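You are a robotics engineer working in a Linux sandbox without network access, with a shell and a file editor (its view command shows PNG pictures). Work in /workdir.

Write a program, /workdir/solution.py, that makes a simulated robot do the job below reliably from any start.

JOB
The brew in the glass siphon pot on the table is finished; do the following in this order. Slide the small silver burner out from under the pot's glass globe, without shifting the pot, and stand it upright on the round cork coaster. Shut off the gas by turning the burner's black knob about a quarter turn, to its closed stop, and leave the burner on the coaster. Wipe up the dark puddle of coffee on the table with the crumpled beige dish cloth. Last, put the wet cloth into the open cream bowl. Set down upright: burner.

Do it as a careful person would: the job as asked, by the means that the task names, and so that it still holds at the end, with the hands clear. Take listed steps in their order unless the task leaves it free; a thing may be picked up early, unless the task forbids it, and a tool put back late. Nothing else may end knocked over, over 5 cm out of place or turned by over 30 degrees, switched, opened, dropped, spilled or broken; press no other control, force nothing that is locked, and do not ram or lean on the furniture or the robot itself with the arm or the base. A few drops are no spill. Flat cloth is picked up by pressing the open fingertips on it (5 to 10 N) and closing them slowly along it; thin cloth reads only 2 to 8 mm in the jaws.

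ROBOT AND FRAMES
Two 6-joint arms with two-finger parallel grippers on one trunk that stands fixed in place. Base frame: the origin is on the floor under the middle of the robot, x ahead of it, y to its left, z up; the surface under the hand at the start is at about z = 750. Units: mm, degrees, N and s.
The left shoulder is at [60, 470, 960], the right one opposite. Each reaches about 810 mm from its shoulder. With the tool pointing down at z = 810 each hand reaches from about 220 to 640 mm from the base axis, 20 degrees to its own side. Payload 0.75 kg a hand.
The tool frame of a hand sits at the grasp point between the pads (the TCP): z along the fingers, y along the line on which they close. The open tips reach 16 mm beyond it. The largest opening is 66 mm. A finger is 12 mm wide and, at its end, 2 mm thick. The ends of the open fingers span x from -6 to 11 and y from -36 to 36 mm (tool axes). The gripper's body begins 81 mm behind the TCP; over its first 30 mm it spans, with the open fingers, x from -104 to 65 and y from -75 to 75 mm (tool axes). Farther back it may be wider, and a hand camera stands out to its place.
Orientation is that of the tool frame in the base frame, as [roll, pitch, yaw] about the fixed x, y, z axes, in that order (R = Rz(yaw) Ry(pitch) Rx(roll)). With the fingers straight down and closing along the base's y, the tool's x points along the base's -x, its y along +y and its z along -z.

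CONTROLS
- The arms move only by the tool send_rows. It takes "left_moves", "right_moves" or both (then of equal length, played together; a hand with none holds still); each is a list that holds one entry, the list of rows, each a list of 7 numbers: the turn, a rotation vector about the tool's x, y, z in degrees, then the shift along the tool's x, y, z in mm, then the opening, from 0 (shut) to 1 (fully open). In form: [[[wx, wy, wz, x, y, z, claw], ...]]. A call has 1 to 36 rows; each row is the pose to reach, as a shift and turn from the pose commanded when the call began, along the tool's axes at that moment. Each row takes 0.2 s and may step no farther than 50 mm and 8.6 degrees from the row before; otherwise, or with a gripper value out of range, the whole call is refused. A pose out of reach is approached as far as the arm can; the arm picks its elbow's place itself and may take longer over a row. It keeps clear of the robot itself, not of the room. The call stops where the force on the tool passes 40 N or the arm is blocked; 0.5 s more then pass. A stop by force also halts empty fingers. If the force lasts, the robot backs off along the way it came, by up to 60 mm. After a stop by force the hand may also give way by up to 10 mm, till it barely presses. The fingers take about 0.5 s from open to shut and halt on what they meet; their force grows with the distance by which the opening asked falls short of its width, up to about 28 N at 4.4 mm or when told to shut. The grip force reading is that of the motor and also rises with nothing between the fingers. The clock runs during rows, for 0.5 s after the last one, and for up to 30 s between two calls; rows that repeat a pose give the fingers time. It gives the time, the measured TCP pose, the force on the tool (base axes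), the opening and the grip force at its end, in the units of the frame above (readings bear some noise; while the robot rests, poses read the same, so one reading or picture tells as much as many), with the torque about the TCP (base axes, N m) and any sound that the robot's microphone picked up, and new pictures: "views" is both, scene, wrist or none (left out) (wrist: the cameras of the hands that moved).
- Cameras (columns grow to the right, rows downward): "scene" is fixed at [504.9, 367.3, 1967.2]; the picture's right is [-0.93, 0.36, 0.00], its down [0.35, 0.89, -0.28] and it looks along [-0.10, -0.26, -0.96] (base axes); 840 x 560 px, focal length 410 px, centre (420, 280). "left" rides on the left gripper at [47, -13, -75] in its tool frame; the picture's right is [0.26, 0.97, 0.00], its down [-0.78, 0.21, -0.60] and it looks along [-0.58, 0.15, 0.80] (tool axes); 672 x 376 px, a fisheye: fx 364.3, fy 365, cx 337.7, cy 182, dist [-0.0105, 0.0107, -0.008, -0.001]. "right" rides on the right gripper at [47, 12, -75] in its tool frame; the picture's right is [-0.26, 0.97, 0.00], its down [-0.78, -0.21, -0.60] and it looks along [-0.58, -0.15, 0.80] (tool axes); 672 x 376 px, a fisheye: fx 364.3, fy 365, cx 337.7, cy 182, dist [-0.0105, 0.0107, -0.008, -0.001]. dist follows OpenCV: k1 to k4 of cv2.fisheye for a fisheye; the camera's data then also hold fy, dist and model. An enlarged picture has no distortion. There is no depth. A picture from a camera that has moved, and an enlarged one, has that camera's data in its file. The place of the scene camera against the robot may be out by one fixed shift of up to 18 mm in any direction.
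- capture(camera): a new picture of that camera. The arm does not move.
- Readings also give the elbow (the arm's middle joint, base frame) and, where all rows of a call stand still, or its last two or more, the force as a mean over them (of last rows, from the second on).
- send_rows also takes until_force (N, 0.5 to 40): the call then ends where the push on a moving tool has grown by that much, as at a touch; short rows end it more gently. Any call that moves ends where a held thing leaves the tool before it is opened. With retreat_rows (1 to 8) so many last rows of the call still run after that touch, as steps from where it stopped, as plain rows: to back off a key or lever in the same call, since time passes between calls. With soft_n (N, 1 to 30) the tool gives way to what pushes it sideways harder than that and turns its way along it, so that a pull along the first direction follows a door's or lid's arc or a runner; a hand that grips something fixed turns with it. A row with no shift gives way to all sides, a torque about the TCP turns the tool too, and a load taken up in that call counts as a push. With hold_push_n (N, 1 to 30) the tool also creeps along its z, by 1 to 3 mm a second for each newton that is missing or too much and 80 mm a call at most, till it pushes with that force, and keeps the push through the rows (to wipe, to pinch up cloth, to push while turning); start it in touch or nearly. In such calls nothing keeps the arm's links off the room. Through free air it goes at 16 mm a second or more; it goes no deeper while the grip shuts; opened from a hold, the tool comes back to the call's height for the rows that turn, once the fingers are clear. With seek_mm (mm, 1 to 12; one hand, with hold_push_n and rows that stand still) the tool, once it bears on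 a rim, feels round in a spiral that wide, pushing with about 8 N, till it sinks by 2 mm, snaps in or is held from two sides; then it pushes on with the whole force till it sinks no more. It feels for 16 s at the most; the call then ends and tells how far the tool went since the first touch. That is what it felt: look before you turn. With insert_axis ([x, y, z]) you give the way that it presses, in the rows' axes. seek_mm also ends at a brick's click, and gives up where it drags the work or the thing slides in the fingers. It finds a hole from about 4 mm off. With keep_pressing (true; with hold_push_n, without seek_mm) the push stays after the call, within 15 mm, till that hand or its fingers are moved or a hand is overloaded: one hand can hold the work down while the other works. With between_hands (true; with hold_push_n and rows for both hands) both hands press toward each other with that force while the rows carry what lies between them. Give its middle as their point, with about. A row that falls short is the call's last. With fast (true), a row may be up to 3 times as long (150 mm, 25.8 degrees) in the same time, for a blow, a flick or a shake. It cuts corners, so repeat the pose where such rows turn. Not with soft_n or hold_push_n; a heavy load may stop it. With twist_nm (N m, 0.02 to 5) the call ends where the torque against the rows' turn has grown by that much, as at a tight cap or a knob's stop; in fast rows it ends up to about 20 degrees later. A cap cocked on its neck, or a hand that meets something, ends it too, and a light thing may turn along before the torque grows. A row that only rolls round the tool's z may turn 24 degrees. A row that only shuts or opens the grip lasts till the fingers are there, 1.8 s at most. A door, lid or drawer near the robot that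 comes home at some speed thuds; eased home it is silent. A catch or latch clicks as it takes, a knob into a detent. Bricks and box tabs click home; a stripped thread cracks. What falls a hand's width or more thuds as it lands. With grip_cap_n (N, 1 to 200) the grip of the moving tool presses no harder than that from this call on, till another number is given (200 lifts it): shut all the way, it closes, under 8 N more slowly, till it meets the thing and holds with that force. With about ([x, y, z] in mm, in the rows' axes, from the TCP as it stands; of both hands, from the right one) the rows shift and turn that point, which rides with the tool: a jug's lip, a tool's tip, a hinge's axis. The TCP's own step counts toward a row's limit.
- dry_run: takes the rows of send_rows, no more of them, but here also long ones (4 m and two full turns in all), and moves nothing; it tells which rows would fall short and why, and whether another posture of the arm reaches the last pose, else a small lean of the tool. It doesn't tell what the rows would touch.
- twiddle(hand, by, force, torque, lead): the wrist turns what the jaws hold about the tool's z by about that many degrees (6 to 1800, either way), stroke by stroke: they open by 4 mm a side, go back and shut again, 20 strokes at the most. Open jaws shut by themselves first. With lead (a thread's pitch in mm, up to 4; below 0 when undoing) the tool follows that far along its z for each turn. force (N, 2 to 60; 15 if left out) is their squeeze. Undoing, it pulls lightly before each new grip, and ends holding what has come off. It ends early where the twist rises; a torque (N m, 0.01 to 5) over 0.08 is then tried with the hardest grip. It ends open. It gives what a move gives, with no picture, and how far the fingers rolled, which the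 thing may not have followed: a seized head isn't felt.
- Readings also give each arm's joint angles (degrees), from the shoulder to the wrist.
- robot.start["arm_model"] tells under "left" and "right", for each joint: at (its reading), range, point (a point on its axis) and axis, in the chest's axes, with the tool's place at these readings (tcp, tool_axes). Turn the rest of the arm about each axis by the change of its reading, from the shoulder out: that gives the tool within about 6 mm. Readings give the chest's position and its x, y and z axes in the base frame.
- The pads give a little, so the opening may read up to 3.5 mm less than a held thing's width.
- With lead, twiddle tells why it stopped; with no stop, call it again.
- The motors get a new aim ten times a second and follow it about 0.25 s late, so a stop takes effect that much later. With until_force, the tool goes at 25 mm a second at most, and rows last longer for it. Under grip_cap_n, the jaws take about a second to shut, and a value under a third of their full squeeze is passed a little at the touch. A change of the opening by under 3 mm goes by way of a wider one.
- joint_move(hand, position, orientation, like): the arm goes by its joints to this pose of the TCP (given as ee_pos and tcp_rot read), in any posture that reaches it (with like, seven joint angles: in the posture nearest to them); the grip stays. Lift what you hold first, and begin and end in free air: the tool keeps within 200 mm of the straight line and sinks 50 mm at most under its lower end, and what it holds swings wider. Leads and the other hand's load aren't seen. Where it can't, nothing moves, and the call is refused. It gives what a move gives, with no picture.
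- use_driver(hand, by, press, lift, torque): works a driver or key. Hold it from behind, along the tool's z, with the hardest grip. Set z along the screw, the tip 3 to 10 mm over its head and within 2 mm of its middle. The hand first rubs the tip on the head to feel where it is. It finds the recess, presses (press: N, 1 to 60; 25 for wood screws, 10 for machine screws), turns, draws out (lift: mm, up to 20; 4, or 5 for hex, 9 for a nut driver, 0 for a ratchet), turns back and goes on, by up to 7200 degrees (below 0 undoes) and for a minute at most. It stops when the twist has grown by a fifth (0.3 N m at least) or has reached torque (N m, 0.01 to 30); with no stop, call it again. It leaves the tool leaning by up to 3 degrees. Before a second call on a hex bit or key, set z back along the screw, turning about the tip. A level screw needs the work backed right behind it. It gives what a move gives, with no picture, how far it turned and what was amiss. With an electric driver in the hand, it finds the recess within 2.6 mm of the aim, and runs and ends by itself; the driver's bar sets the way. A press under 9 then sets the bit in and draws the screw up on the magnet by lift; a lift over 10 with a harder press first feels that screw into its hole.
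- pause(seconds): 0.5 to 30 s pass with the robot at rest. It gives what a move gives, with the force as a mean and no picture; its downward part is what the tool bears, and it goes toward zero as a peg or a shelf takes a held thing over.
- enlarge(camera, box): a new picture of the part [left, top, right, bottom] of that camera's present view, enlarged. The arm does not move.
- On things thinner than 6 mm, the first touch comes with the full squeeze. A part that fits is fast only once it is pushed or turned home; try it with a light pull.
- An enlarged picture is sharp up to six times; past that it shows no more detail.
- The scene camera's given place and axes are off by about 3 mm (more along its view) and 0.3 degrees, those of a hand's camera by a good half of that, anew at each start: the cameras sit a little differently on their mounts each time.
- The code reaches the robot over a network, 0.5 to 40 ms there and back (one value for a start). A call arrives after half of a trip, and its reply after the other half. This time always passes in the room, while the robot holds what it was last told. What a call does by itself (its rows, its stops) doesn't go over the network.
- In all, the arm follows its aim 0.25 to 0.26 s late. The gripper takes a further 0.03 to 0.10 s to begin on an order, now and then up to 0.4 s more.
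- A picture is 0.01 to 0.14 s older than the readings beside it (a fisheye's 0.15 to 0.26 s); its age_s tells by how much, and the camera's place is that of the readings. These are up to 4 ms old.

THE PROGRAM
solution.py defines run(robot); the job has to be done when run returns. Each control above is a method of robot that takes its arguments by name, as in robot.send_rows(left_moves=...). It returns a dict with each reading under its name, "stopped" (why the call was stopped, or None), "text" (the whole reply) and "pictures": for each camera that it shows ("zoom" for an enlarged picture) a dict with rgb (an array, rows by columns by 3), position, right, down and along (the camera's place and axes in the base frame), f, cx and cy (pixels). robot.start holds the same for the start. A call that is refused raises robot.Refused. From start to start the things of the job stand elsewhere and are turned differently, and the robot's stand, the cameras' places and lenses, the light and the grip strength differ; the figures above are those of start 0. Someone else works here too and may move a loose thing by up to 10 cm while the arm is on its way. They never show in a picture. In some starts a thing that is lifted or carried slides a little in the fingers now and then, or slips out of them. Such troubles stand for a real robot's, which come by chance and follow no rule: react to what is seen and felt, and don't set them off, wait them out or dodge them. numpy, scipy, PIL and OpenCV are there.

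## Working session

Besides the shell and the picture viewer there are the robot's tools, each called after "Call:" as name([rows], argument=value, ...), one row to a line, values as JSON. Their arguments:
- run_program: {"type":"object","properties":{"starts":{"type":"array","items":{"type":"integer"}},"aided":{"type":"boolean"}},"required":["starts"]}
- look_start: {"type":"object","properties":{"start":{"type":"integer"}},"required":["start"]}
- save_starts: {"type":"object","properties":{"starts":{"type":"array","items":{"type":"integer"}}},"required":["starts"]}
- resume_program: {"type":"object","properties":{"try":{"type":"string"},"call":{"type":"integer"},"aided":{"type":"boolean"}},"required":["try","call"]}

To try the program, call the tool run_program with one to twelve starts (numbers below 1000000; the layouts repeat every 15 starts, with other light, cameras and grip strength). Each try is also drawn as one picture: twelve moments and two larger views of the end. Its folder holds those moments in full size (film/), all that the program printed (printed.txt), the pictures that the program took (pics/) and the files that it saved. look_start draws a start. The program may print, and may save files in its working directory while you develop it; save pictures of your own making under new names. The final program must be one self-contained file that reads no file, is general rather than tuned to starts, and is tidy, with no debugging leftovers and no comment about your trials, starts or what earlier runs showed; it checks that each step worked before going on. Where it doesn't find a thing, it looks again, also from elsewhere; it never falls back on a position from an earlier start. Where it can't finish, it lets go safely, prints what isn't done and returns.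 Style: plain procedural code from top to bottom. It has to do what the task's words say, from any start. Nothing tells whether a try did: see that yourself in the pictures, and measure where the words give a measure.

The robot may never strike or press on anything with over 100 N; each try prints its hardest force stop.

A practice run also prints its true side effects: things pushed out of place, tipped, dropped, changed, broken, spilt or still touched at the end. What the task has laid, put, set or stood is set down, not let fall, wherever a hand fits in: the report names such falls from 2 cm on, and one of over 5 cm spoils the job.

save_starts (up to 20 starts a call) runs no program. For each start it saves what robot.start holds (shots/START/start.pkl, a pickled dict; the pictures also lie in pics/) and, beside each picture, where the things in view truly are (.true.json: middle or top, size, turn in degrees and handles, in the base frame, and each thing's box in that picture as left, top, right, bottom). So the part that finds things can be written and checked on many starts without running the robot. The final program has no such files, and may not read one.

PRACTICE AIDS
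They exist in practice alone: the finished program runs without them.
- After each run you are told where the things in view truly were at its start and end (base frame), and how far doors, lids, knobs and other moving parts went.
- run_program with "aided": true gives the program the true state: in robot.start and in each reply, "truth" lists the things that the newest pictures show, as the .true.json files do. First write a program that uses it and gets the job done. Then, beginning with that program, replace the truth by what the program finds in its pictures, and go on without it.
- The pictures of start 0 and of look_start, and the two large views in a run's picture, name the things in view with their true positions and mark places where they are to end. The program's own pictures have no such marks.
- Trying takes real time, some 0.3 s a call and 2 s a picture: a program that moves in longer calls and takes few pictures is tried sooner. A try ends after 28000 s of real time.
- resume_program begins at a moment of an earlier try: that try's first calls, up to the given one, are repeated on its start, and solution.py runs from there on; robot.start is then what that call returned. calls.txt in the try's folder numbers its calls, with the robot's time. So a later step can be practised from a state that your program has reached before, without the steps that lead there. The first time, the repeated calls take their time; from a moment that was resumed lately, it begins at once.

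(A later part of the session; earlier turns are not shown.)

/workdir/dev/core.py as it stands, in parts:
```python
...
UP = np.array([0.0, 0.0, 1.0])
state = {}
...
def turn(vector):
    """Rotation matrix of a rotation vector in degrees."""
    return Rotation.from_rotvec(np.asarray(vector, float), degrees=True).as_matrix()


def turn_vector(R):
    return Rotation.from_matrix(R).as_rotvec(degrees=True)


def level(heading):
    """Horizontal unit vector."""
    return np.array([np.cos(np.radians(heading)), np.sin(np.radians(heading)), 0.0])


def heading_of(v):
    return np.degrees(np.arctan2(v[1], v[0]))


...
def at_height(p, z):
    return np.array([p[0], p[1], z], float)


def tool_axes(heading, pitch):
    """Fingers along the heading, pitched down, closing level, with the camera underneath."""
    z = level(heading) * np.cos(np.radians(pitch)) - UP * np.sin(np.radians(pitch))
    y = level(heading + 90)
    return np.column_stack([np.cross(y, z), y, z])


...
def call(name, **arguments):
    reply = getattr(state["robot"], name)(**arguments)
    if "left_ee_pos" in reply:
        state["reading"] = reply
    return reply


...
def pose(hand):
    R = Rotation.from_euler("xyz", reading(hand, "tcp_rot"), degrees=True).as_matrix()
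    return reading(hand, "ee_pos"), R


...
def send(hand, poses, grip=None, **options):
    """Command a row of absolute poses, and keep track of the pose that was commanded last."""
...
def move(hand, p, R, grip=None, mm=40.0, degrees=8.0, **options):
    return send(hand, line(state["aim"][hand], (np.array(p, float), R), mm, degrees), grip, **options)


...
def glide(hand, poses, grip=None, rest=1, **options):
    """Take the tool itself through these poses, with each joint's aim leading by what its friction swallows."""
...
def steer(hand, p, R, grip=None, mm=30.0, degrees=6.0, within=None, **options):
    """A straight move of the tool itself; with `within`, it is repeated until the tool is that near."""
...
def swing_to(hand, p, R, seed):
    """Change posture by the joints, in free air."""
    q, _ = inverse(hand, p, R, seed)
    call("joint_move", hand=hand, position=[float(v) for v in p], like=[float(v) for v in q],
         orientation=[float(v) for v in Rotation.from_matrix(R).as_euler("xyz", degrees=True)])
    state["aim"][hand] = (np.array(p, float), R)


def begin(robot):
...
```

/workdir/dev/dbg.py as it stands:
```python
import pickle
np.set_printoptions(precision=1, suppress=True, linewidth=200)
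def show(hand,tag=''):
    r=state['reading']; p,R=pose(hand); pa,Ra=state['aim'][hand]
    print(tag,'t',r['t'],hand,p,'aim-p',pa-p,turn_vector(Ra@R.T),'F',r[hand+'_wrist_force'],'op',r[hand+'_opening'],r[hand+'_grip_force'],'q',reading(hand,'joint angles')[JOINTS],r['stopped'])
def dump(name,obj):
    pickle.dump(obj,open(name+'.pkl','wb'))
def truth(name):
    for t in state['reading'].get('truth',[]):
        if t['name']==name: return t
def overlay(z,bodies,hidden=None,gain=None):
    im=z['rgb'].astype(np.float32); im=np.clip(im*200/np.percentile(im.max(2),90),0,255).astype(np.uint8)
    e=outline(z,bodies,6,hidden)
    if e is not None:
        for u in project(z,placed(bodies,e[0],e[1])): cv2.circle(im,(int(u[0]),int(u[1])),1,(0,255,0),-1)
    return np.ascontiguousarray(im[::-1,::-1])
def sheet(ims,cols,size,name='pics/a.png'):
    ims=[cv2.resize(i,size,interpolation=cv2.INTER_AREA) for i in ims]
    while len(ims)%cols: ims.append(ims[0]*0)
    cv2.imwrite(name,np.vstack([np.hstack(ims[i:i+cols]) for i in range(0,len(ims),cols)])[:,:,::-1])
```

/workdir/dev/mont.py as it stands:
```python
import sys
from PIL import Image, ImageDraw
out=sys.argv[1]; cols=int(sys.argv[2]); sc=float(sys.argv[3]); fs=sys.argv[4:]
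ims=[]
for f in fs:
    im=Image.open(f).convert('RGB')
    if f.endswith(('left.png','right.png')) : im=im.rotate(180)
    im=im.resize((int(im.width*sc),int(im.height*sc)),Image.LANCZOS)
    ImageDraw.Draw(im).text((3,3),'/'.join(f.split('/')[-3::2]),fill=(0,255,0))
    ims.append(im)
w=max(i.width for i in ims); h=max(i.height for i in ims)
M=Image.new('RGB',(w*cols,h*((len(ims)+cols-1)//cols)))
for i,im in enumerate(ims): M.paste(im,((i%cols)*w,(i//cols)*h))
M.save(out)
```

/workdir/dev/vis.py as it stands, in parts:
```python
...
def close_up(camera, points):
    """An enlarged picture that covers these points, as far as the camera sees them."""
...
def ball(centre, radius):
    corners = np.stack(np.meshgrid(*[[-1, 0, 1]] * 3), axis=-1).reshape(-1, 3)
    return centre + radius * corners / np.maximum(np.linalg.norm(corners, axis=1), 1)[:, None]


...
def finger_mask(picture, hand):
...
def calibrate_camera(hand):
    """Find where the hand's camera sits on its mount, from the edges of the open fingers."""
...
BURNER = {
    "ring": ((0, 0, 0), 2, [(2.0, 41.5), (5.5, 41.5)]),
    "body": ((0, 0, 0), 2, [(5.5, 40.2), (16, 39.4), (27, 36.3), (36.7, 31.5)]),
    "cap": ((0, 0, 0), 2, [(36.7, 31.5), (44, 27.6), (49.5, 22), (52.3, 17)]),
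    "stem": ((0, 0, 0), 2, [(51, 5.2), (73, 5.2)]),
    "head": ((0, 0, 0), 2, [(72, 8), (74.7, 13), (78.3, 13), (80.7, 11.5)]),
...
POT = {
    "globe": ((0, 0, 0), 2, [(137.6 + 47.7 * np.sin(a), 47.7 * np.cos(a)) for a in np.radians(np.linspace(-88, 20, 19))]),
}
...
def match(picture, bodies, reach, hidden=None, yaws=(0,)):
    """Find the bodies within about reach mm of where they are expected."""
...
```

View /workdir/pics/a.png

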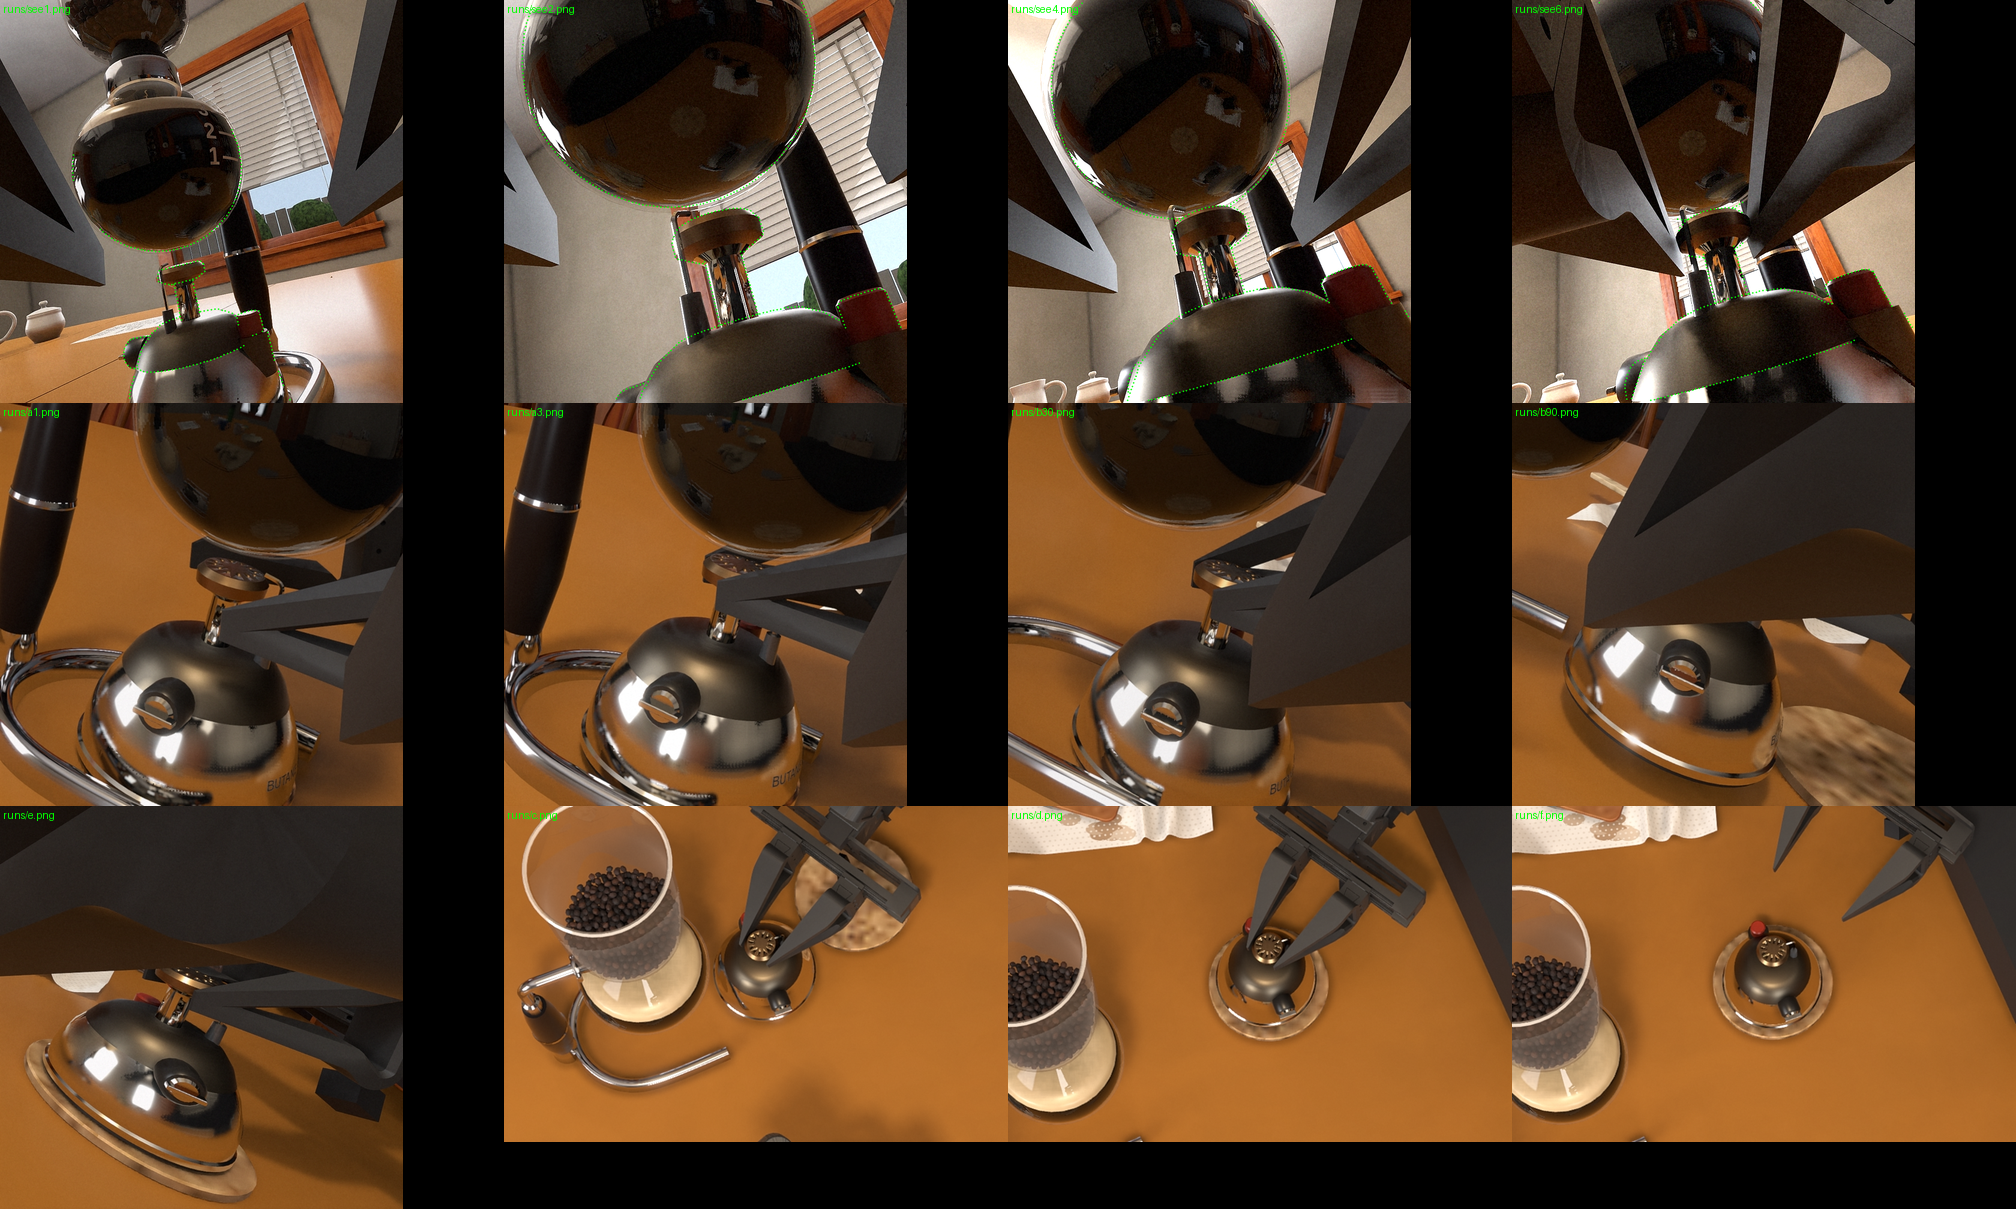

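```bash
cd /workdir; cat > dev/lay.py <<'E'
import json,glob,numpy as np
for s in range(15):
    T={}
    for f in glob.glob(f'shots/{s}/pics/*.true.json'):
        j=json.load(open(f)); j=j if isinstance(j,list) else j.get('things',j)
        for t in j: T[t['name']]=t
    if s==0:
        for k,t in T.items(): print({a:b for a,b in t.items() if a!='box'})
    B=np.array(T['butane burner']['centre'][:2]) if 'butane burner' in T else np.array(T['glass brewing chamber']['centre'][:2])
    out=f'{s} B {B.round()} '
    for k in T:
        if k in('butane burner','gas knob','glass brewing chamber','glass siphon pot'): continue
        c=np.array(T[k]['centre'][:2])
        if np.linalg.norm(c-B)<750: out+=f'| {k.split()[-1][:5]} {c[0]:.0f},{c[1]:.0f} '
    print(out)
E
python3 dev/lay.py; sed -n 1,200p runs/007_start0/calls.txt | tail -5
```

```text
{'name': 'butane burner', 'centre': [530.0, 30.0, 792.0], 'size': [83.0, 83.0, 83.0], 'yaw': -180.0, 'tilt': 0, 'foot_top_z': [750.0, 833.0]}
{'name': 'coaster', 'centre': [347.0, -11.0, 753.0], 'size': [100.0, 100.0, 6.0], 'yaw': -107.0, 'tilt': 0, 'foot_top_z': [750.0, 756.0]}
{'name': 'gas knob', 'centre': [530.0, 67.0, 789.0], 'handles': [[530.0, 69.0, 789.0]], 'moves': 'turns', 'axis': [0.0, 1.0, 0.0], 'pivot': [530.0, 61.0, 789.0], 'now': 90.0, 'shut_open': [0.0, 120.0]}
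{'name': 'beige dish cloth', 'centre': [496.0, 389.0, 761.0], 'corners': [[459.0, 255.0, 754.0], [583.0, 361.0, 762.0], [605.0, 488.0, 755.0], [369.0, 473.0, 754.0]], 'top_z': 796.0, 'own_corners': [[521.0, 366.0, 753.0], [459.0, 255.0, 754.0], [369.0, 473.0, 754.0], [605.0, 488.0, 755.0]], 'lies_open': 0.68}
{'name': 'cream waste bowl', 'centre': [405.0, 573.0, 784.0], 'size': [150.0, 148.0, 68.0], 'yaw': 5.0, 'tilt': 0, 'foot_top_z': [750.0, 818.0]}
{'name': 'glass brewing chamber', 'centre': [530.0, 30.0, 979.0], 'size': [88.0, 86.0, 253.0], 'yaw': 180.0, 'tilt': 0, 'foot_top_z': [852.0, 1105.0]}
{'name': 'paper towel', 'centre': [421.0, -233.0, 753.0], 'corners': [[514.0, -315.0, 751.0], [538.0, -204.0, 752.0], [342.0, -155.0, 760.0], [311.0, -265.0, 751.0]], 'top_z': 763.0, 'own_corners': [[538.0, -204.0, 752.0], [342.0, -155.0, 760.0], [311.0, -265.0, 751.0], [514.0, -315.0, 751.0]], 'lies_open': 0.93}
{'name': 'bamboo stirring paddle', 'centre': [477.0, -246.0, 772.0], 'size': [163.0, 27.0, 5.0], 'yaw': 142.0, 'tilt': 0, 'foot_top_z': [770.0, 775.0]}
{'name': 'black chamber stand', 'centre': [438.0, -264.0, 786.0], 'size': [92.0, 91.0, 70.0], 'yaw': -180.0, 'tilt': 0, 'foot_top_z': [751.0, 821.0]}
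{'name': 'igniter button', 'centre': [530.0, -3.0, 795.0], 'moves': 'slides', 'axis': [0.0, 0.0, -1.0], 'now': -0.0, 'shut_open': [0.0, 4.0]}
{'name': 'black coffee scoop', 'centre': [370.0, -330.0, 756.0], 'size': [124.0, 47.0, 24.0], 'yaw': 142.0, 'tilt': 13, 'foot_top_z': [731.0, 782.0]}
{'name': 'glass siphon pot', 'centre': [554.0, 30.0, 850.0], 'size': [146.0, 113.0, 201.0], 'yaw': 180.0, 'tilt': 0, 'foot_top_z': [750.0, 951.0], 'handles': [[613.0, 30.0, 835.0]]}
{'name': 'smoked plastic grounds cup', 'centre': [259.0, -321.0, 778.0], 'size': [101.0, 100.0, 56.0], 'yaw': 172.0, 'tilt': 0, 'foot_top_z': [750.0, 806.0]}
0 B [530.  30.] | coast 347,-11 | cloth 496,389 | bowl 405,573 | towel 421,-233 | paddl 477,-246 | stand 438,-264 | butto 530,-3 | scoop 370,-330 | cup 259,-321 
1 B [580. -20.] | coast 419,-97 | cloth 546,339 | bowl 287,493 | towel 471,-283 | butto 580,-53 | cup 309,-371 | stand 488,-314 | paddl 527,-296 | scoop 420,-380 
2 B [530.  30.] | coast 389,6 | cloth 496,388 | bowl 302,542 | butto 530,-3 | towel 421,-234 | paddl 477,-246 | stand 438,-264 | cup 259,-321 | scoop 370,-330 
3 B [530.  30.] | coast 262,-79 | cloth 496,388 | bowl 330,669 | butto 530,-3 | towel 421,-234 | paddl 477,-246 | stand 438,-264 | scoop 370,-330 | cup 259,-321 
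4 B [530.  80.] | coast 312,4 | cloth 496,439 | bowl 358,684 | towel 421,-183 | cup 259,-271 | stand 438,-214 | butto 530,47 | paddl 477,-196 | scoop 370,-280 
5 B [580.  80.] | coast 289,31 | cloth 546,438 | bowl 340,602 | towel 471,-184 | stand 488,-214 | cup 309,-271 | paddl 527,-196 | scoop 420,-280 | butto 580,47 
6 B [580. -20.] | coast 262,-116 | cloth 546,338 | bowl 264,542 | butto 580,-53 | towel 471,-284 | stand 488,-314 | cup 309,-371 | paddl 527,-296 | scoop 420,-380 
7 B [580.  30.] | coast 438,-20 | cloth 546,388 | bowl 259,548 | cup 309,-321 | towel 471,-234 | scoop 420,-330 | stand 488,-264 | paddl 527,-246 | butto 580,-3 
8 B [530. -20.] | coast 235,-126 | cloth 496,339 | bowl 398,510 | butto 530,-53 | towel 421,-283 | paddl 477,-296 | stand 438,-314 | scoop 370,-380 | cup 259,-371 
9 B [530.  30.] | coast 276,-69 | cloth 496,388 | bowl 293,630 | butto 530,-3 | towel 421,-234 | paddl 477,-246 | stand 438,-264 | scoop 370,-330 | cup 259,-321 
10 B [580.  30.] | coast 421,-68 | cloth 546,388 | bowl 286,642 | cup 309,-321 | towel 471,-234 | scoop 420,-330 | stand 488,-264 | butto 580,-3 | paddl 527,-246 
11 B [530.  30.] | coast 221,-117 | cloth 496,389 | bowl 272,542 | towel 421,-233 | paddl 477,-246 | stand 438,-264 | butto 530,-3 | scoop 370,-330 | cup 259,-321 
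12 B [530.  30.] | coast 236,-112 | cloth 496,388 | bowl 358,599 | towel 421,-234 | paddl 477,-246 | butto 530,-3 | stand 438,-264 | scoop 370,-330 | cup 259,-321 
13 B [580.  30.] | coast 365,-7 | cloth 545,389 | bowl 407,517 | butto 580,-3 | towel 471,-233 | paddl 527,-246 | stand 488,-264 | cup 309,-321 | scoop 420,-330 
14 B [580.  30.] | coast 267,-107 | cloth 546,389 | bowl 269,564 | cup 309,-321 | towel 471,-233 | stand 488,-264 | scoop 420,-330 | paddl 527,-246 | butto 580,-3 
40 53.2 s send_rows
41 53.2 s enlarge
42 55.0 s send_rows
43 56.9 s send_rows
44 57.0 s enlarge
```

```bash
cd /workdir; cat > dev/e6.py <<'E'
N=[0]
def see(hand,bodies,reach,radius=62,h=62,yaws=(0,),centre=None):
    z=close_up(hand,ball(bodies[0][1]+h*UP if centre is None else centre,radius)); hid=finger_mask(z,hand)
    b,q=match(z,bodies,reach,hid,yaws); N[0]+=1
    dump(f'see{N[0]}',dict(z=z,b=b,b0=bodies,hid=hid,q=q)); cv2.imwrite(f'see{N[0]}.png',overlay(z,b,hid)[:,:,::-1])
    p,R=pose(hand)
    print('see',N[0],hand,'q %.2f'%q,b[0][1],turn_vector(b[0][2]),'head in tool',R.T@(b[0][1]+b[0][2]@[0,0,76.5]-p),'knob',R.T@(b[0][1]+b[0][2]@[0,38.5,39]-p))
    return b
def snap(name,X,r=70,cam='left'):
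    z=close_up(cam,ball(X,r)); im=z['rgb'] if cam=='scene' else z['rgb'][::-1,::-1]; cv2.imwrite(name+'.png',im[:,:,::-1]); dump(name,z)
def tr():
    call('capture',camera='scene')
    b=truth('butane burner'); k=truth('gas knob'); c=truth('coaster')
    print('   truth',b and (b['centre'],b['yaw'],b['tilt']),k and k['now'],c and c['centre'])
def run(robot):
    begin(robot)
    B=at_height(truth('butane burner')['centre'],750); C=np.array(truth('coaster')['centre'])
    print(calibrate_camera('left'),calibrate_camera('right'),state['mount'])
    K=heading_of(np.array([60,470,0])-C)
    swing_to('left',at_height(C+280*level(K),1000),tool_axes(K+180,25),[-60,20,0,120,0,-40,0]); show('left')
    swing_to('right',B-230*level(35)+[0,0,200],tool_axes(35,20),[45,45,0,90,0,-40,0]); show('right')
    steer('right',B-115*level(35)+[0,0,90],tool_axes(35,22),rest=2); show('right')
    b=see('right',[(BURNER,B,np.eye(3)),(POT,B,np.eye(3))],36,95,85)
    HEAD=np.array([0.5,0,8.])
    def grasp(b,back):
        R=turn(UP*-turn_vector(b[0][2])[2])@b[0][2]@tool_axes(35,8); return b[0][1]+b[0][2]@([0,0,76.5]-back*level(35))-R@HEAD,R
    for back in (55,22,0):
        p,R=grasp(b,back); steer('right',p,R,mm=12,within=1.2,rest=2); show('right',f'err {pose("right")[0]-p}')
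        b=see('right',b,6,55,75)
    send('right',[state['aim']['right']]*8,0.0,grip_cap_n=20); show('right')
    p,R=pose('right')
    state['learnt']['right'][0,1]-=0.9
    for s,h in ((4,2),(18,3),(30,4),(45,8),(60,12),(90,16)):
        steer('right',p+[-s,0,h],R,mm=4); show('right',f'{pose("right")[0]-p-[-s,0,h]}')
    R1=turn(UP*(K-90))@R
    goal=p+R@HEAD+at_height(C-B,16)-R1@HEAD
    steer('right',goal,R1,mm=15,degrees=3,within=2); show('right'); snap('d',C+[0,0,60],100,'scene')
    steer('right',goal-[0,0,11],R1,mm=3,within=1.5); show('right')
    send('right',[state['aim']['right']]*5,1.0); show('right')
    steer('right',goal-40*level(K-55)+[0,0,20],R1,mm=15)
    steer('right',goal-120*level(K-55)+[0,0,160],R1); tr()
    b=[(BURNER,at_height(C,756),turn(UP*(K-90)))]
    TIP=np.array([3.0,0,12.5])
    def knob(b,back,roll):
        R=b[0][2]@turn([0,-roll,0])@tool_axes(-90,25)
        return b[0][1]+b[0][2]@[0,38.5+back,39+0.4*back]-R@TIP,R
    steer('left',*knob(b,100,0),rest=2); show('left')
    b=see('left',b,36,85,45,yaws=(-10,0,10))
    for stroke in range(2):
        for back in (40,15,0)[stroke:]:
            p,R=knob(b,back,-27); steer('left',p,R,0.55,mm=12,within=1.2,rest=2); show('left',f'err {pose("left")[0]-p}')
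            b=see('left',b,6,55,45)
        snap(f'k{stroke}a',b[0][1]+b[0][2]@[0,45,39],20)
        send('left',[state['aim']['left']]*7,0.0,grip_cap_n=5); show('left'); tr()
        snap(f'k{stroke}b',b[0][1]+b[0][2]@[0,45,39],20)
        for lo,hi in ((-27,0),(0,28)):
            glide('left',[knob(b,0,r) for r in np.linspace(lo,hi,8)[1:]],rest=2); show('left',f'err {pose("left")[0]-knob(b,0,hi)[0]}'); tr()
        snap(f'k{stroke}c',b[0][1]+b[0][2]@[0,45,39],20)
        send('left',[state['aim']['left']]*5,0.55); show('left'); tr()
        steer('left',*knob(b,15,28),mm=10)
    steer('left',*knob(b,40,0),mm=12,rest=2); b=see('left',b,6,55,45); snap('k2',b[0][1]+b[0][2]@[0,45,39],20)
    steer('left',*knob(b,130,0))
    dump('state',{k:v for k,v in state.items() if k!='robot'})
E
cat dev/core.py dev/vis.py dev/dbg.py dev/e6.py > solution.py
```

```text
(no output)
```

Call:
run_program(starts=[0], aided=true)

```text
start 0: the program ran to its end; ended at 109 s after 76 calls; force stops 0; side effects: none; picture: runs/008_start0/film.png
truly, at the start (base frame, mm): butane burner middle [530.0, 30.0, 792.0], turned -180.0 degrees; coaster middle [347.0, -11.0, 753.0], turned -107.0 degrees; gas knob middle [530.0, 67.0, 789.0], turned to 90.0 degrees (shut 0.0, open 120.0); beige dish cloth middle [496.0, 389.0, 761.0], its own corners [[521.0, 366.0, 753.0], [459.0, 255.0, 754.0], [369.0, 473.0, 754.0], [605.0, 488.0, 755.0]], 68% lying open; cream waste bowl middle [405.0, 573.0, 784.0], turned 5.0 degrees; glass brewing chamber middle [530.0, 30.0, 979.0], turned 180.0 degrees; paper towel middle [421.0, -233.0, 753.0], its own corners [[538.0, -204.0, 752.0], [342.0, -155.0, 760.0], [311.0, -265.0, 751.0], [514.0, -315.0, 751.0]], 93% lying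 open; bamboo stirring paddle middle [477.0, -246.0, 772.0], turned 142.0 degrees; black chamber stand middle [438.0, -264.0, 786.0], turned -180.0 degrees; igniter button middle [530.0, -3.0, 795.0], slid to -0.0 (shut 0.0, open 4.0); black coffee scoop middle [370.0, -330.0, 756.0], turned 142.0 degrees; glass siphon pot middle [554.0, 30.0, 850.0], turned 180.0 degrees; smoked plastic grounds cup middle [259.0, -321.0, 778.0], turned 172.0 degrees
truly, at the end (base frame, mm): butane burner middle [352.0, -10.0, 798.0], turned -149.0 degrees; coaster middle [349.0, -13.0, 753.0], turned -107.0 degrees; gas knob middle [333.0, 22.0, 795.0], turned to 0.0 degrees (shut 0.0, open 120.0); beige dish cloth middle [496.0, 389.0, 761.0], its own corners [[521.0, 366.0, 753.0], [459.0, 255.0, 754.0], [369.0, 473.0, 754.0], [605.0, 488.0, 755.0]], 68% lying open; cream waste bowl middle [405.0, 573.0, 784.0], turned 5.0 degrees; glass brewing chamber middle [530.0, 30.0, 979.0], turned 180.0 degrees; paper towel middle [421.0, -233.0, 753.0], its own corners [[538.0, -204.0, 752.0], [342.0, -155.0, 760.0], [311.0, -265.0, 751.0], [514.0, -315.0, 751.0]], 93% lying open; smoked plastic grounds cup middle [259.0, -321.0, 778.0], turned 172.0 degrees; black chamber stand middle [438.0, -264.0, 786.0], turned -180.0 degrees; bamboo stirring paddle middle [477.0, -246.0, 772.0], turned 142.0 degrees; black coffee scoop middle [370.0, -330.0, 756.0], turned 142.0 degrees; glass siphon pot middle [554.0, 30.0, 850.0], turned 180.0 degrees
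truly, parts that move: gas knob turns from 0 (shut) to 120 (open) degrees: 90 at the start, -0 to 90 on the way, 0 at the end; igniter button slides from 0 (shut) to 4 (open) mm: -0 at the start, -0 to -0 on the way, -0 at the end
.7 left [325.1  28.  800.2] aim-p [ 2.3 -3.2  5.6] [-0.8 -0.4 -0.1] F [-2.4, 3.5, 7.6] op 15.9 5.7 q [ 51.4  39.  120.8 -26.7 -49.9  36.3] None
   truth ([354.0, -9.0, 798.0], -149.0, 0) 89.9 [350.0, -12.0, 753.0]
err [0.4 0.8 0.7] t 78.3 left [322.1  27.  801.3] aim-p [ 1.3 -4.9 19.8] [-1.7 -1.4 -0.2] F [7.6, -10.0, -13.1] op 15.9 5.3 q [ 58.   37.  122.6  -5.2 -45.6  -0.2] None
   truth ([353.0, -7.0, 798.0], -150.0, 0) 63.3 [349.0, -11.0, 753.0]
err [ 0.3 -0.2  1.5] t 80.9 left [318.7  24.3 801.1] aim-p [ 1.1 -5.5  4.6] [-1.2 -0.8 -0.4] F [-2.8, 9.1, 9.1] op 15.9 5.5 q [ 65.5  39.  121.9  19.1 -50.8 -39.2] None
   truth ([352.0, -7.0, 798.0], -150.0, 0) 35.2 [349.0, -11.0, 753.0]
 t 82.7 left [317.8  22.8 800.7] aim-p [ 2. -4.  5.] [-1.1 -0.6  0.2] F [-3.9, 7.3, 9.3] op 35.9 0.0 q [ 65.5  39.2 121.8  18.4 -51.1 -39. ] None
   truth ([352.0, -7.0, 798.0], -150.0, 0) 35.2 [349.0, -11.0, 753.0]
err [ 0.2 -0.3  0.9] t 88.5 left [318.1  40.9 806.5] aim-p [ 2.1 -4.9 21.1] [-2.  -1.6 -0.1] F [8.8, -8.7, -13.9] op 35.9 0.1 q [ 50.2  37.1 124.1 -29.  -51.8  36.6] None
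see 9 left q 0.59 [345.8 -16.6 754.1] [-0.1 -2.2 27. ] head in tool [-44.  -13.2  49.6] knob [ 2.4  3.6 28.3]
err [ 0.   1.  -0.3] t 91.2 left [325.3  28.9 799.6] aim-p [ 1.3 -5.   3.8] [-0.7 -0.7 -0.1] F [-9.2, 11.5, 8.8] op 35.9 0.2 q [ 50.8  38.9 120.7 -28.9 -49.4  37.7] None
see 10 left q 0.60 [346.6 -17.2 754.3] [-0.4 -2.2 26.4] head in tool [-44.5 -17.4  34.1] knob [ 1.9  0.3 13.7]
 t 95.7 left [324.8  27.3 798.5] aim-p [ 1.8 -3.4  4.9] [-0.6 -0.6 -0.3] F [-5.2, 7.5, 6.3] op 15.9 5.7 q [ 51.   39.2 120.4 -28.5 -49.5  37.6] None
   truth ([353.0, -9.0, 798.0], -150.0, 0) 35.1 [350.0, -13.0, 753.0]
err [-1.1  0.1 -0.9] t 98.3 left [322.1  26.3 799.7] aim-p [ 2.3 -5.8 22.7] [-2.  -1.4 -0. ] F [7.9, -9.0, -16.6] op 15.9 5.4 q [ 57.5  37.2 122.3  -6.9 -45.4   0.4] None
   truth ([352.0, -9.0, 798.0], -150.0, 0) 8.1 [349.0, -12.0, 753.0]
err [-0.3 -0.3 -1.1] t 100.9 left [319.6  24.3 798.4] aim-p [ 1.2 -4.6  5.4] [-1.  -0.9 -0.1] F [-2.7, 9.0, 9.7] op 15.9 6.0 q [ 64.9  39.5 121.8  17.4 -51.1 -38.2] None
   truth ([352.0, -8.0, 798.0], -150.0, 0) -0.0 [349.0, -12.0, 753.0]
 t 102.7 left [320.   24.2 798.6] aim-p [ 0.8 -4.5  5.2] [-1.  -0.7 -0.3] F [-3.3, 8.7, 8.9] op 35.9 0.0 q [ 65.   39.5 121.7  17.8 -51.1 -38.5] None
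   truth ([352.0, -10.0, 798.0], -149.0, 0) 0.0 [349.0, -13.0, 753.0]
see 11 left q 0.64 [346.8 -19.2 754.2] [ 0.7 -3.2 29.8] head in tool [-50.3  -1.8  77.7] knob [-0.4 -3.2 57.8]
```

```bash
cd /workdir; r=runs/008_start0; head -c 5200 $r/printed.txt | cut -c1-210; python3 dev/mont.py pics/a.png 4 0.55 $r/see5.png $r/see6.png $r/see8.png $r/see11.png $r/k0a.png $r/k0b.png $r/k0c.png $r/k1a.png $r/k1b.png $r/k1c.png $r/k2.png $r/d.png
```

```text
True True {'left': array([-1.2, -2.2, -0.4]), 'right': array([ 0.7, -1.7,  1.5])}
 t 3.6 left [204.9 229.5 995.2] aim-p [-1.4 -0.   4.8] [-1.2 -1.1 -0.5] F [8.0, -10.9, 2.5] op 65.9 0.1 q [ 59.  -44.5 160.4  -9.5   0.7   9.9] None
 t 6.7 right [ 342.3 -102.1  934.4] aim-p [-0.7  0.2 15.6] [ 1.5 -1.1 -0. ] F [8.3, 12.7, -7.6] op 65.9 0.0 q [ 63.6   9.6 132.6  47.3 -37.6 -29.8] None
 t 8.8 right [435.6 -35.1 838.7] aim-p [3.7 2.5 7.6] [ 0.8 -0.5 -0. ] F [-10.4, -11.2, 6.9] op 65.9 0.1 q [ 55.7  37.3 108.5  32.8 -36.9 -19. ] None
see 1 right q 0.64 [526.4  48.3 747.8] [ 0.8 -0.6  4.9] head in tool [-32.3  15.6 117.5] knob [ -5.5  48.9 150. ]
err [ 0.8 -0.6  0.1] t 13.3 right [477.8   6.8 825. ] aim-p [3.2 2.8 9.8] [ 1.  -1.  -0.2] F [-9.5, -11.9, 9.8] op 65.9 0.0 q [ 54.8  52.2  93.2  25.7 -50.8 -14.1] None
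see 2 right q 0.59 [524.8  46.6 748.4] [0.4 0.1 5.6] head in tool [-7.4  5.  60.7] knob [27.3 38.6 84.2]
err [ 0.2  0.4 -0.5] t 17.9 right [502.   27.6 825.9] aim-p [-1.6  1.4  5.6] [ 0.3 -0.6  0. ] F [3.6, 5.2, 3.3] op 65.9 0.0 q [ 53.8  55.3  84.3  26.8 -44.6 -16.8] None
see 3 right q 0.56 [524.6  43.9 748.3] [-0.3  0.   5.2] head in tool [-2.7  0.5 28. ] knob [32.2 33.5 52.1]
err [-0.2  0.5 -0.1] t 21.0 right [518.   40.2 826.3] aim-p [2.9 1.7 9.6] [ 0.8 -0.7 -0.2] F [-9.2, -9.9, 7.5] op 65.9 0.1 q [ 53.3  57.8  77.9  28.6 -40.6 -20.1] None
see 4 right q 0.63 [523.6  42.5 748.4] [-0.2  0.3  2.6] head in tool [ 0.4 -1.4  6.5] knob [34.6 31.3 32.1]
 t 25.9 right [519.4  39.6 825.6] aim-p [ 1.5  2.3 10.3] [ 0.8 -0.8 -0.1] F [-3.7, -6.0, 6.0] op 24.8 17.9 q [ 53.1  57.9  77.8  28.5 -40.4 -19.9] None
[ 0.2 -1.3 -1.8] t 27.2 right [515.6  38.3 825.8] aim-p [ 1.5  7.2 41.4] [ 3.1 -2.6  0.1] F [14.6, 16.7, -16.0] op 24.8 17.7 q [ 53.5  57.2  78.9  29.2 -40.4 -20.3] None
[-2.1  0.  -2.1] t 28.9 right [499.3  39.6 826.5] aim-p [ 3.5  6.6 41.7] [ 3.1 -2.6  0.3] F [12.7, 18.1, -15.5] op 24.8 17.5 q [ 55.1  56.1  81.5  30.6 -42.7 -20.3] None
[ 0.2 -0.5 -2.4] t 30.5 right [489.6  39.1 827.2] aim-p [ 2.7  6.8 42.8] [ 3.3 -2.4  0.2] F [13.2, 17.5, -16.3] op 24.8 17.3 q [ 56.   55.2  83.6  30.9 -44.1 -20.3] None
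[-0.2  0.  -1.1] t 32.4 right [474.2  39.6 832.5] aim-p [ 2.5  6.3 41.5] [ 3.2 -2.3  0.1] F [13.1, 15.9, -15.7] op 24.8 17.7 q [ 57.6  53.5  86.4  32.4 -45.6 -20.6] None
[ 0.3 -0.9 -1.7] t 34.2 right [459.7  38.7 835.9] aim-p [ 1.8  6.8 40.7] [ 2.8 -2.4  0.3] F [10.6, 15.0, -16.0] op 24.8 17.7 q [ 59.   52.   89.1  33.6 -47.2 -20.8] None
[ 0.4  0.6 -1.7] t 36.7 right [429.8  40.2 839.9] aim-p [ 0.9  5.5 38.5] [ 3.1 -2.   0.3] F [10.3, 16.0, -16.0] op 24.8 17.6 q [ 62.4  49.7  93.2  36.7 -49.7 -21.9] None
 t 43.3 right [338.9  -4.1 840.4] aim-p [ 3.3  8.3 32.5] [ 3.3 -2.5  0.2] F [0.3, -1.4, -13.3] op 24.8 18.7 q [ 55.2  40.4 118.5 -12.3 -60.8   4.3] None
 t 46.2 right [338.9  -3.3 829.7] aim-p [4.9 2.9 9.7] [ 1.5 -1.  -0.4] F [-8.2, -8.2, 9.6] op 24.8 18.0 q [ 55.2  42.5 117.7 -12.2 -62.2   4.1] None
 t 48.8 right [339.1  -3.4 830. ] aim-p [4.7 3.  9.4] [ 1.4 -1.  -0.4] F [-0.5, 1.1, -2.8] op 65.9 0.0 q [ 55.2  42.5 117.7 -12.2 -62.3   4.1] None
   truth ([351.0, -6.0, 798.0], -149.0, 0) 90.0 [348.0, -10.0, 753.0]
 t 55.3 left [270.  115.2 845. ] aim-p [ 1.9 -4.9  3.5] [-1.1 -0.5 -0.3] F [-4.9, 7.1, 9.1] op 65.9 0.0 q [ 59.4  20.3 145.9   0.  -51.1   0. ] None
see 5 left q 0.67 [343.3 -16.4 754.3] [ 1.4 -2.6 27.5] head in tool [-51.   -8.  143.2] knob [ -1.1  -3.9 123.7]
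err [-0.3 -0.1  0.8] t 65.5 left [303.   61.6 818.5] aim-p [ 1.6 -3.6 17.5] [-1.6 -1.3  0. ] F [5.0, -5.5, -14.1] op 35.9 0.1 q [ 50.7  31.9 130.3 -27.5 -50.4  35. ] None
see 6 left q 0.68 [346.3 -14.5 754.6] [ 1.1 -3.3 27.9] head in tool [-47.9  -6.5  74.5] knob [-1.2 10.5 54.1]
err [-0.9  0.2 -0.5] t 68.4 left [316.2  41.8 806.7] aim-p [ 2.6 -4.4  4.7] [-0.8 -0.4 -0. ] F [-6.2, 10.0, 9.6] op 35.9 0.0 q [ 51.5  35.8 124.8 -26.  -48.8  34.6] None
see 7 left q 0.65 [345.1 -15.5 754.4] [-0.1 -2.5 27.7] head in tool [-45.6 -13.8  48.3] knob [ 1.6  2.9 28.7]
err [-0.3 -0.2  0.2] t 71.1 left [323.5  28.6 800.2] aim-p [ 3.9 -3.8  5.6] [-0.9 -0.3 -0.1] F [-7.8, 9.0, 10.1] op 35.9 0.0 q [ 51.5  38.9 121.2 -26.6 -50.1  36.1] None
see 8 left q 0.64 [345.5 -17.1 754.5] [-0.5 -2.2 26.9] head in tool [-44.  -16.6  34.5] knob [ 2.4  0.8 13.7]
 t 75.7 left [325.1  28.  800.2] aim-p [ 2.3 -3.2  5.6] [-0.8 -0.4 -0.1] F [-2.4, 3.5, 7.6] op 15.9 5.7 q [ 51.4  39.  120.8 -26.7 -49.9  36.3] None
   truth ([354.0, -9.0, 798.0], -149.0, 0) 89.9 [350.0, -12.0, 753.0]
err [0.4 0.8 0.7] t 78.3 left [322.1  27.  801.3] aim-p [ 1.3 -4.9 19.8] [-1.7 -1.4 -0.2] F [7.6, -10.0, -13.1] op 15.9 5.3 q [ 58.   37.  122.6  -5.2 -45.6  -0.2] None
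   truth ([353.0, -7.0, 798.0], -150.0, 0) 63.3 [349.0, -11.0, 753.0]
err [ 0.3 -0.2  1.5] t 80.9 left [318.7  24.3 801.1] aim-p [ 1.1 -5.5  4.6] [-1.2 -0.8 -0.4] F [-2.8, 9.1, 9.1] op 15.9 5.5 q [ 65.5  39.  121.9  19.1 -50.8 -39.2] None
   truth ([352.0, -7.0, 798.0], -150.0, 0) 35.2 [349.0, -11.0, 753.0]
 t 82.7 left [317.8  22.8 800.7] aim-p [ 2. -4.  5.] [-1.1 -0.6  0.2] F [-3.9, 7.3, 9.3] op 35.9 0.0 q [ 65.5  39.2 121.8  18.4 -51.1 -39. ] None
   truth ([352.0, -7.0, 798.0], -150.0, 0) 35.2 [349.0, -11.0, 753.0]
err [ 0.2 -0.3  0.
```

View /workdir/pics/a.png

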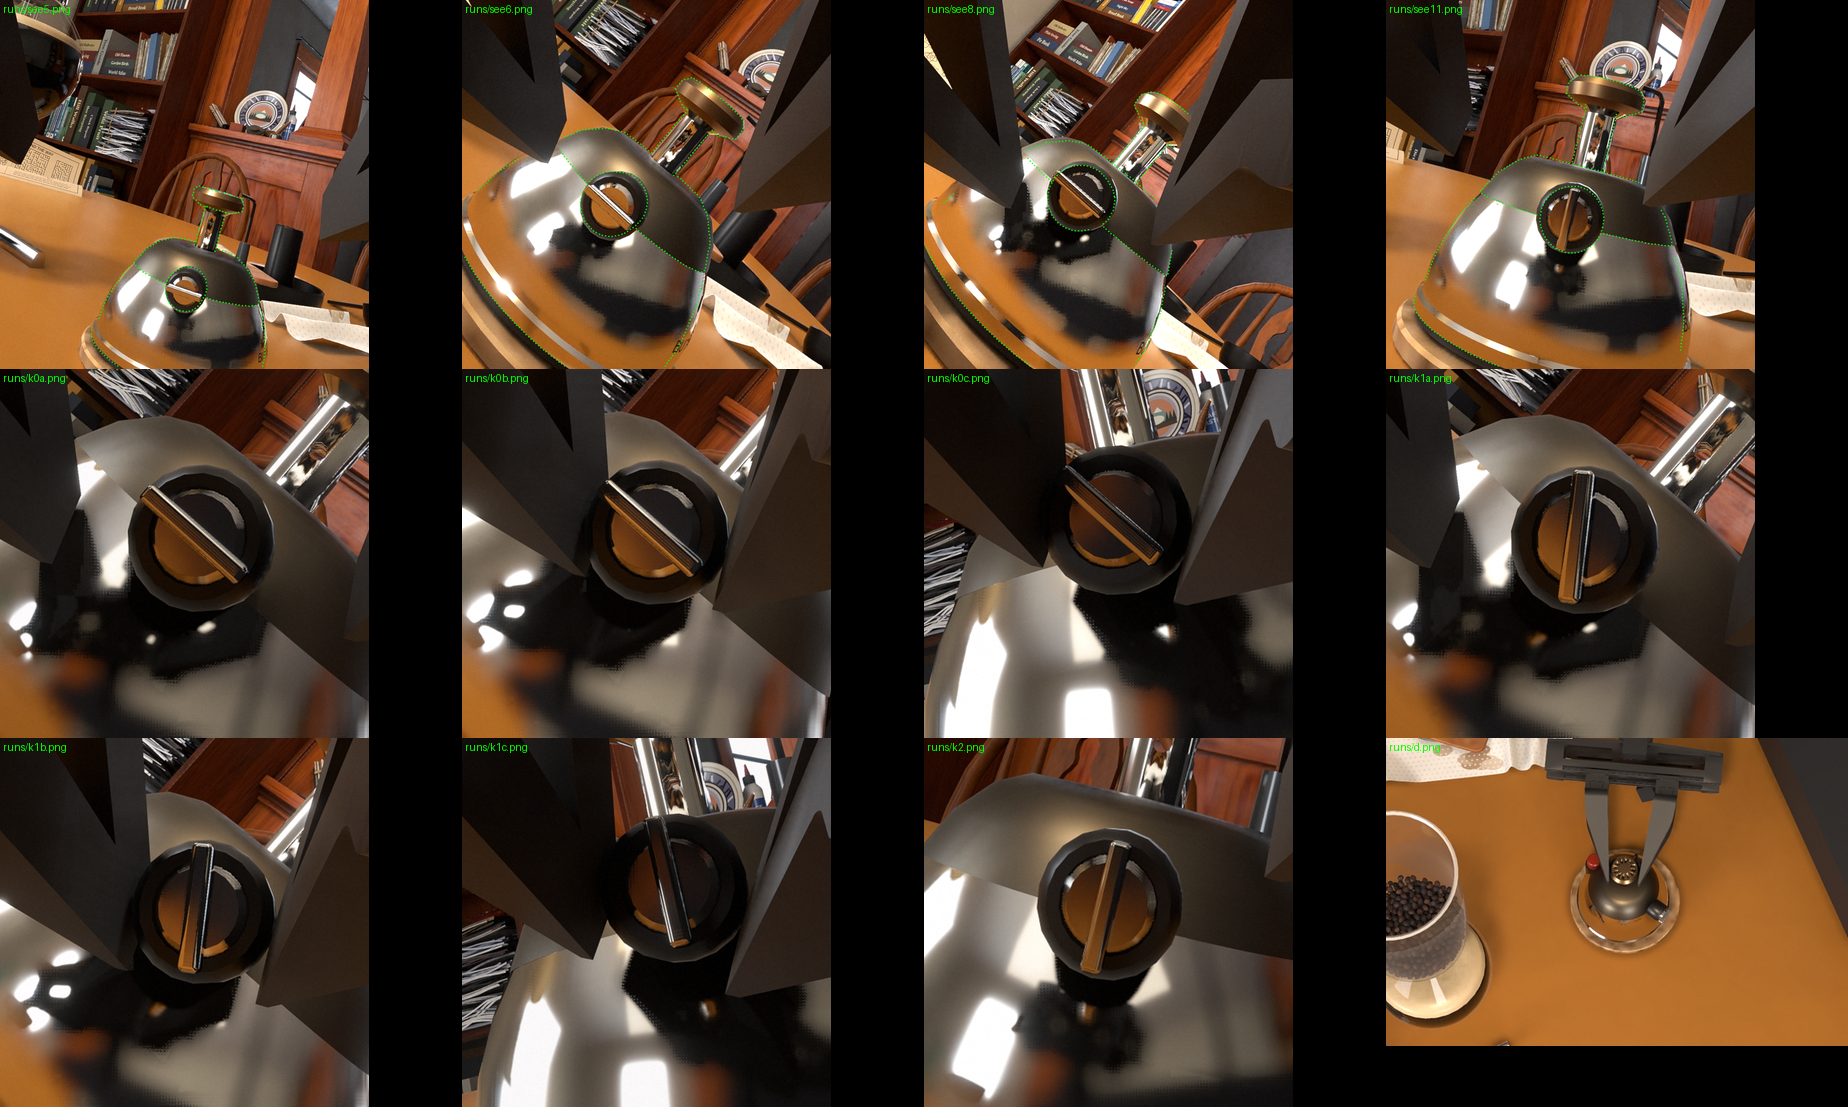

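```bash
cd /workdir; cat >> dev/dbg.py <<'E'
def snap(name,X,r=70,cam='scene'):
    z=close_up(cam,ball(np.array(X,float),r)); im=z['rgb'] if cam=='scene' else z['rgb'][::-1,::-1]; cv2.imwrite(name+'.png',im[:,:,::-1]); dump(name,z)
def shot(name,cam):
    z=call('capture',camera=cam)['pictures'][cam]; im=z['rgb'] if cam=='scene' else z['rgb'][::-1,::-1]; cv2.imwrite(name+'.png',im[:,:,::-1]); dump(name,z)
E
cat > dev/e7.py <<'E'
def tr():
    call('capture',camera='scene')
    b=truth('beige dish cloth'); print('   truth',b and {k:v for k,v in b.items() if k in('centre','top_z','own_corners','lies_open')})
def down(p): return tool_axes(heading_of(np.array(p)-[60,470,0]),90)
def touch(hand,p,R,z0,lag):
    steer(hand,at_height(p,z0),R)
    for z in np.arange(z0-4,740,-4):
        steer(hand,at_height(p,z),R,mm=4); show(hand,f'z {z}')
        if pose(hand)[0][2]-z>lag: return z
def run(robot):
    begin(robot)
    B=at_height(truth('glass siphon pot')['centre'],750)-[24,0,0]; L=np.array(truth('beige dish cloth')['centre']); W=np.array(truth('cream waste bowl')['centre'])
    P=B+[-165,250,0]
    swing_to('right',np.array([560.,0,980])+[-200,-130,0],tool_axes(75,35),[60,20,0,120,0,-40,0]); show('right')
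    move('left',at_height(L,1000),down(L)); show('left'); shot('l0','left')
    snap('s0',P,90)
    z=touch('left',L,down(L),790,4); shot('l1','left')
    for g in (0.75,0.5,0.25,0.0):
        a=state['aim']['left']
        p0,R0=a; g0=state['grip']['left']
        r=call('send_rows',left_moves=[[[0,0,0,0,0,0,float(v)] for v in np.linspace(g0,g,4)[1:]]]); state['grip']['left']=g; show('left')
    shot('l2','left')
    steer('left',at_height(L,880),down(L),mm=15); show('left'); shot('r1','right'); tr()
    steer('left',at_height(L,980),down(L),mm=15); show('left'); shot('r2','right'); tr(); snap('s1',at_height(L,850),170)
    steer('left',at_height(P,980),down(P),mm=20); 
    steer('left',at_height(P,820),down(P),mm=15); shot('r3','right'); tr()
    z=touch('left',P,down(P),795,4); shot('r4','right'); snap('s2',P,150)
    steer('left',at_height(P,980),down(P),mm=20); tr(); steer('left',at_height(L,980),down(L),mm=20); snap('s3',P,90)
    steer('left',at_height(P,980),down(P),mm=20); 
    steer('left',at_height(P,800),down(P),mm=15)
    steer('left',at_height(P,z),down(P),mm=8)
    for a in (0,90,180,270,360):
        q=at_height(P+30*level(a),z); steer('left',q,down(P),mm=10); show('left',f'{pose("left")[0]-q}')
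    snap('s4',P,150)
    steer('left',at_height(P,1020),down(P),mm=20); tr()
    steer('left',at_height(W,1020),down(W),mm=20,rest=4); show('left'); snap('s5',P,90); snap('s6',W,150); shot('l3','left'); tr()
    steer('left',at_height(W,900),down(W),mm=10); snap('s7',W,150); tr()
    steer('left',at_height(W,820),down(W),mm=10); show('left'); tr()
    send('left',[state['aim']['left']]*4,0.6)
    steer('left',at_height(W,1000),down(W),mm=20,rest=2); shot('l4','left'); steer('left',at_height(L,1000),down(L)); snap('s8',W,150); tr()
E
cat dev/core.py dev/vis.py dev/dbg.py dev/e7.py > solution.py
```

```text
(no output)
```

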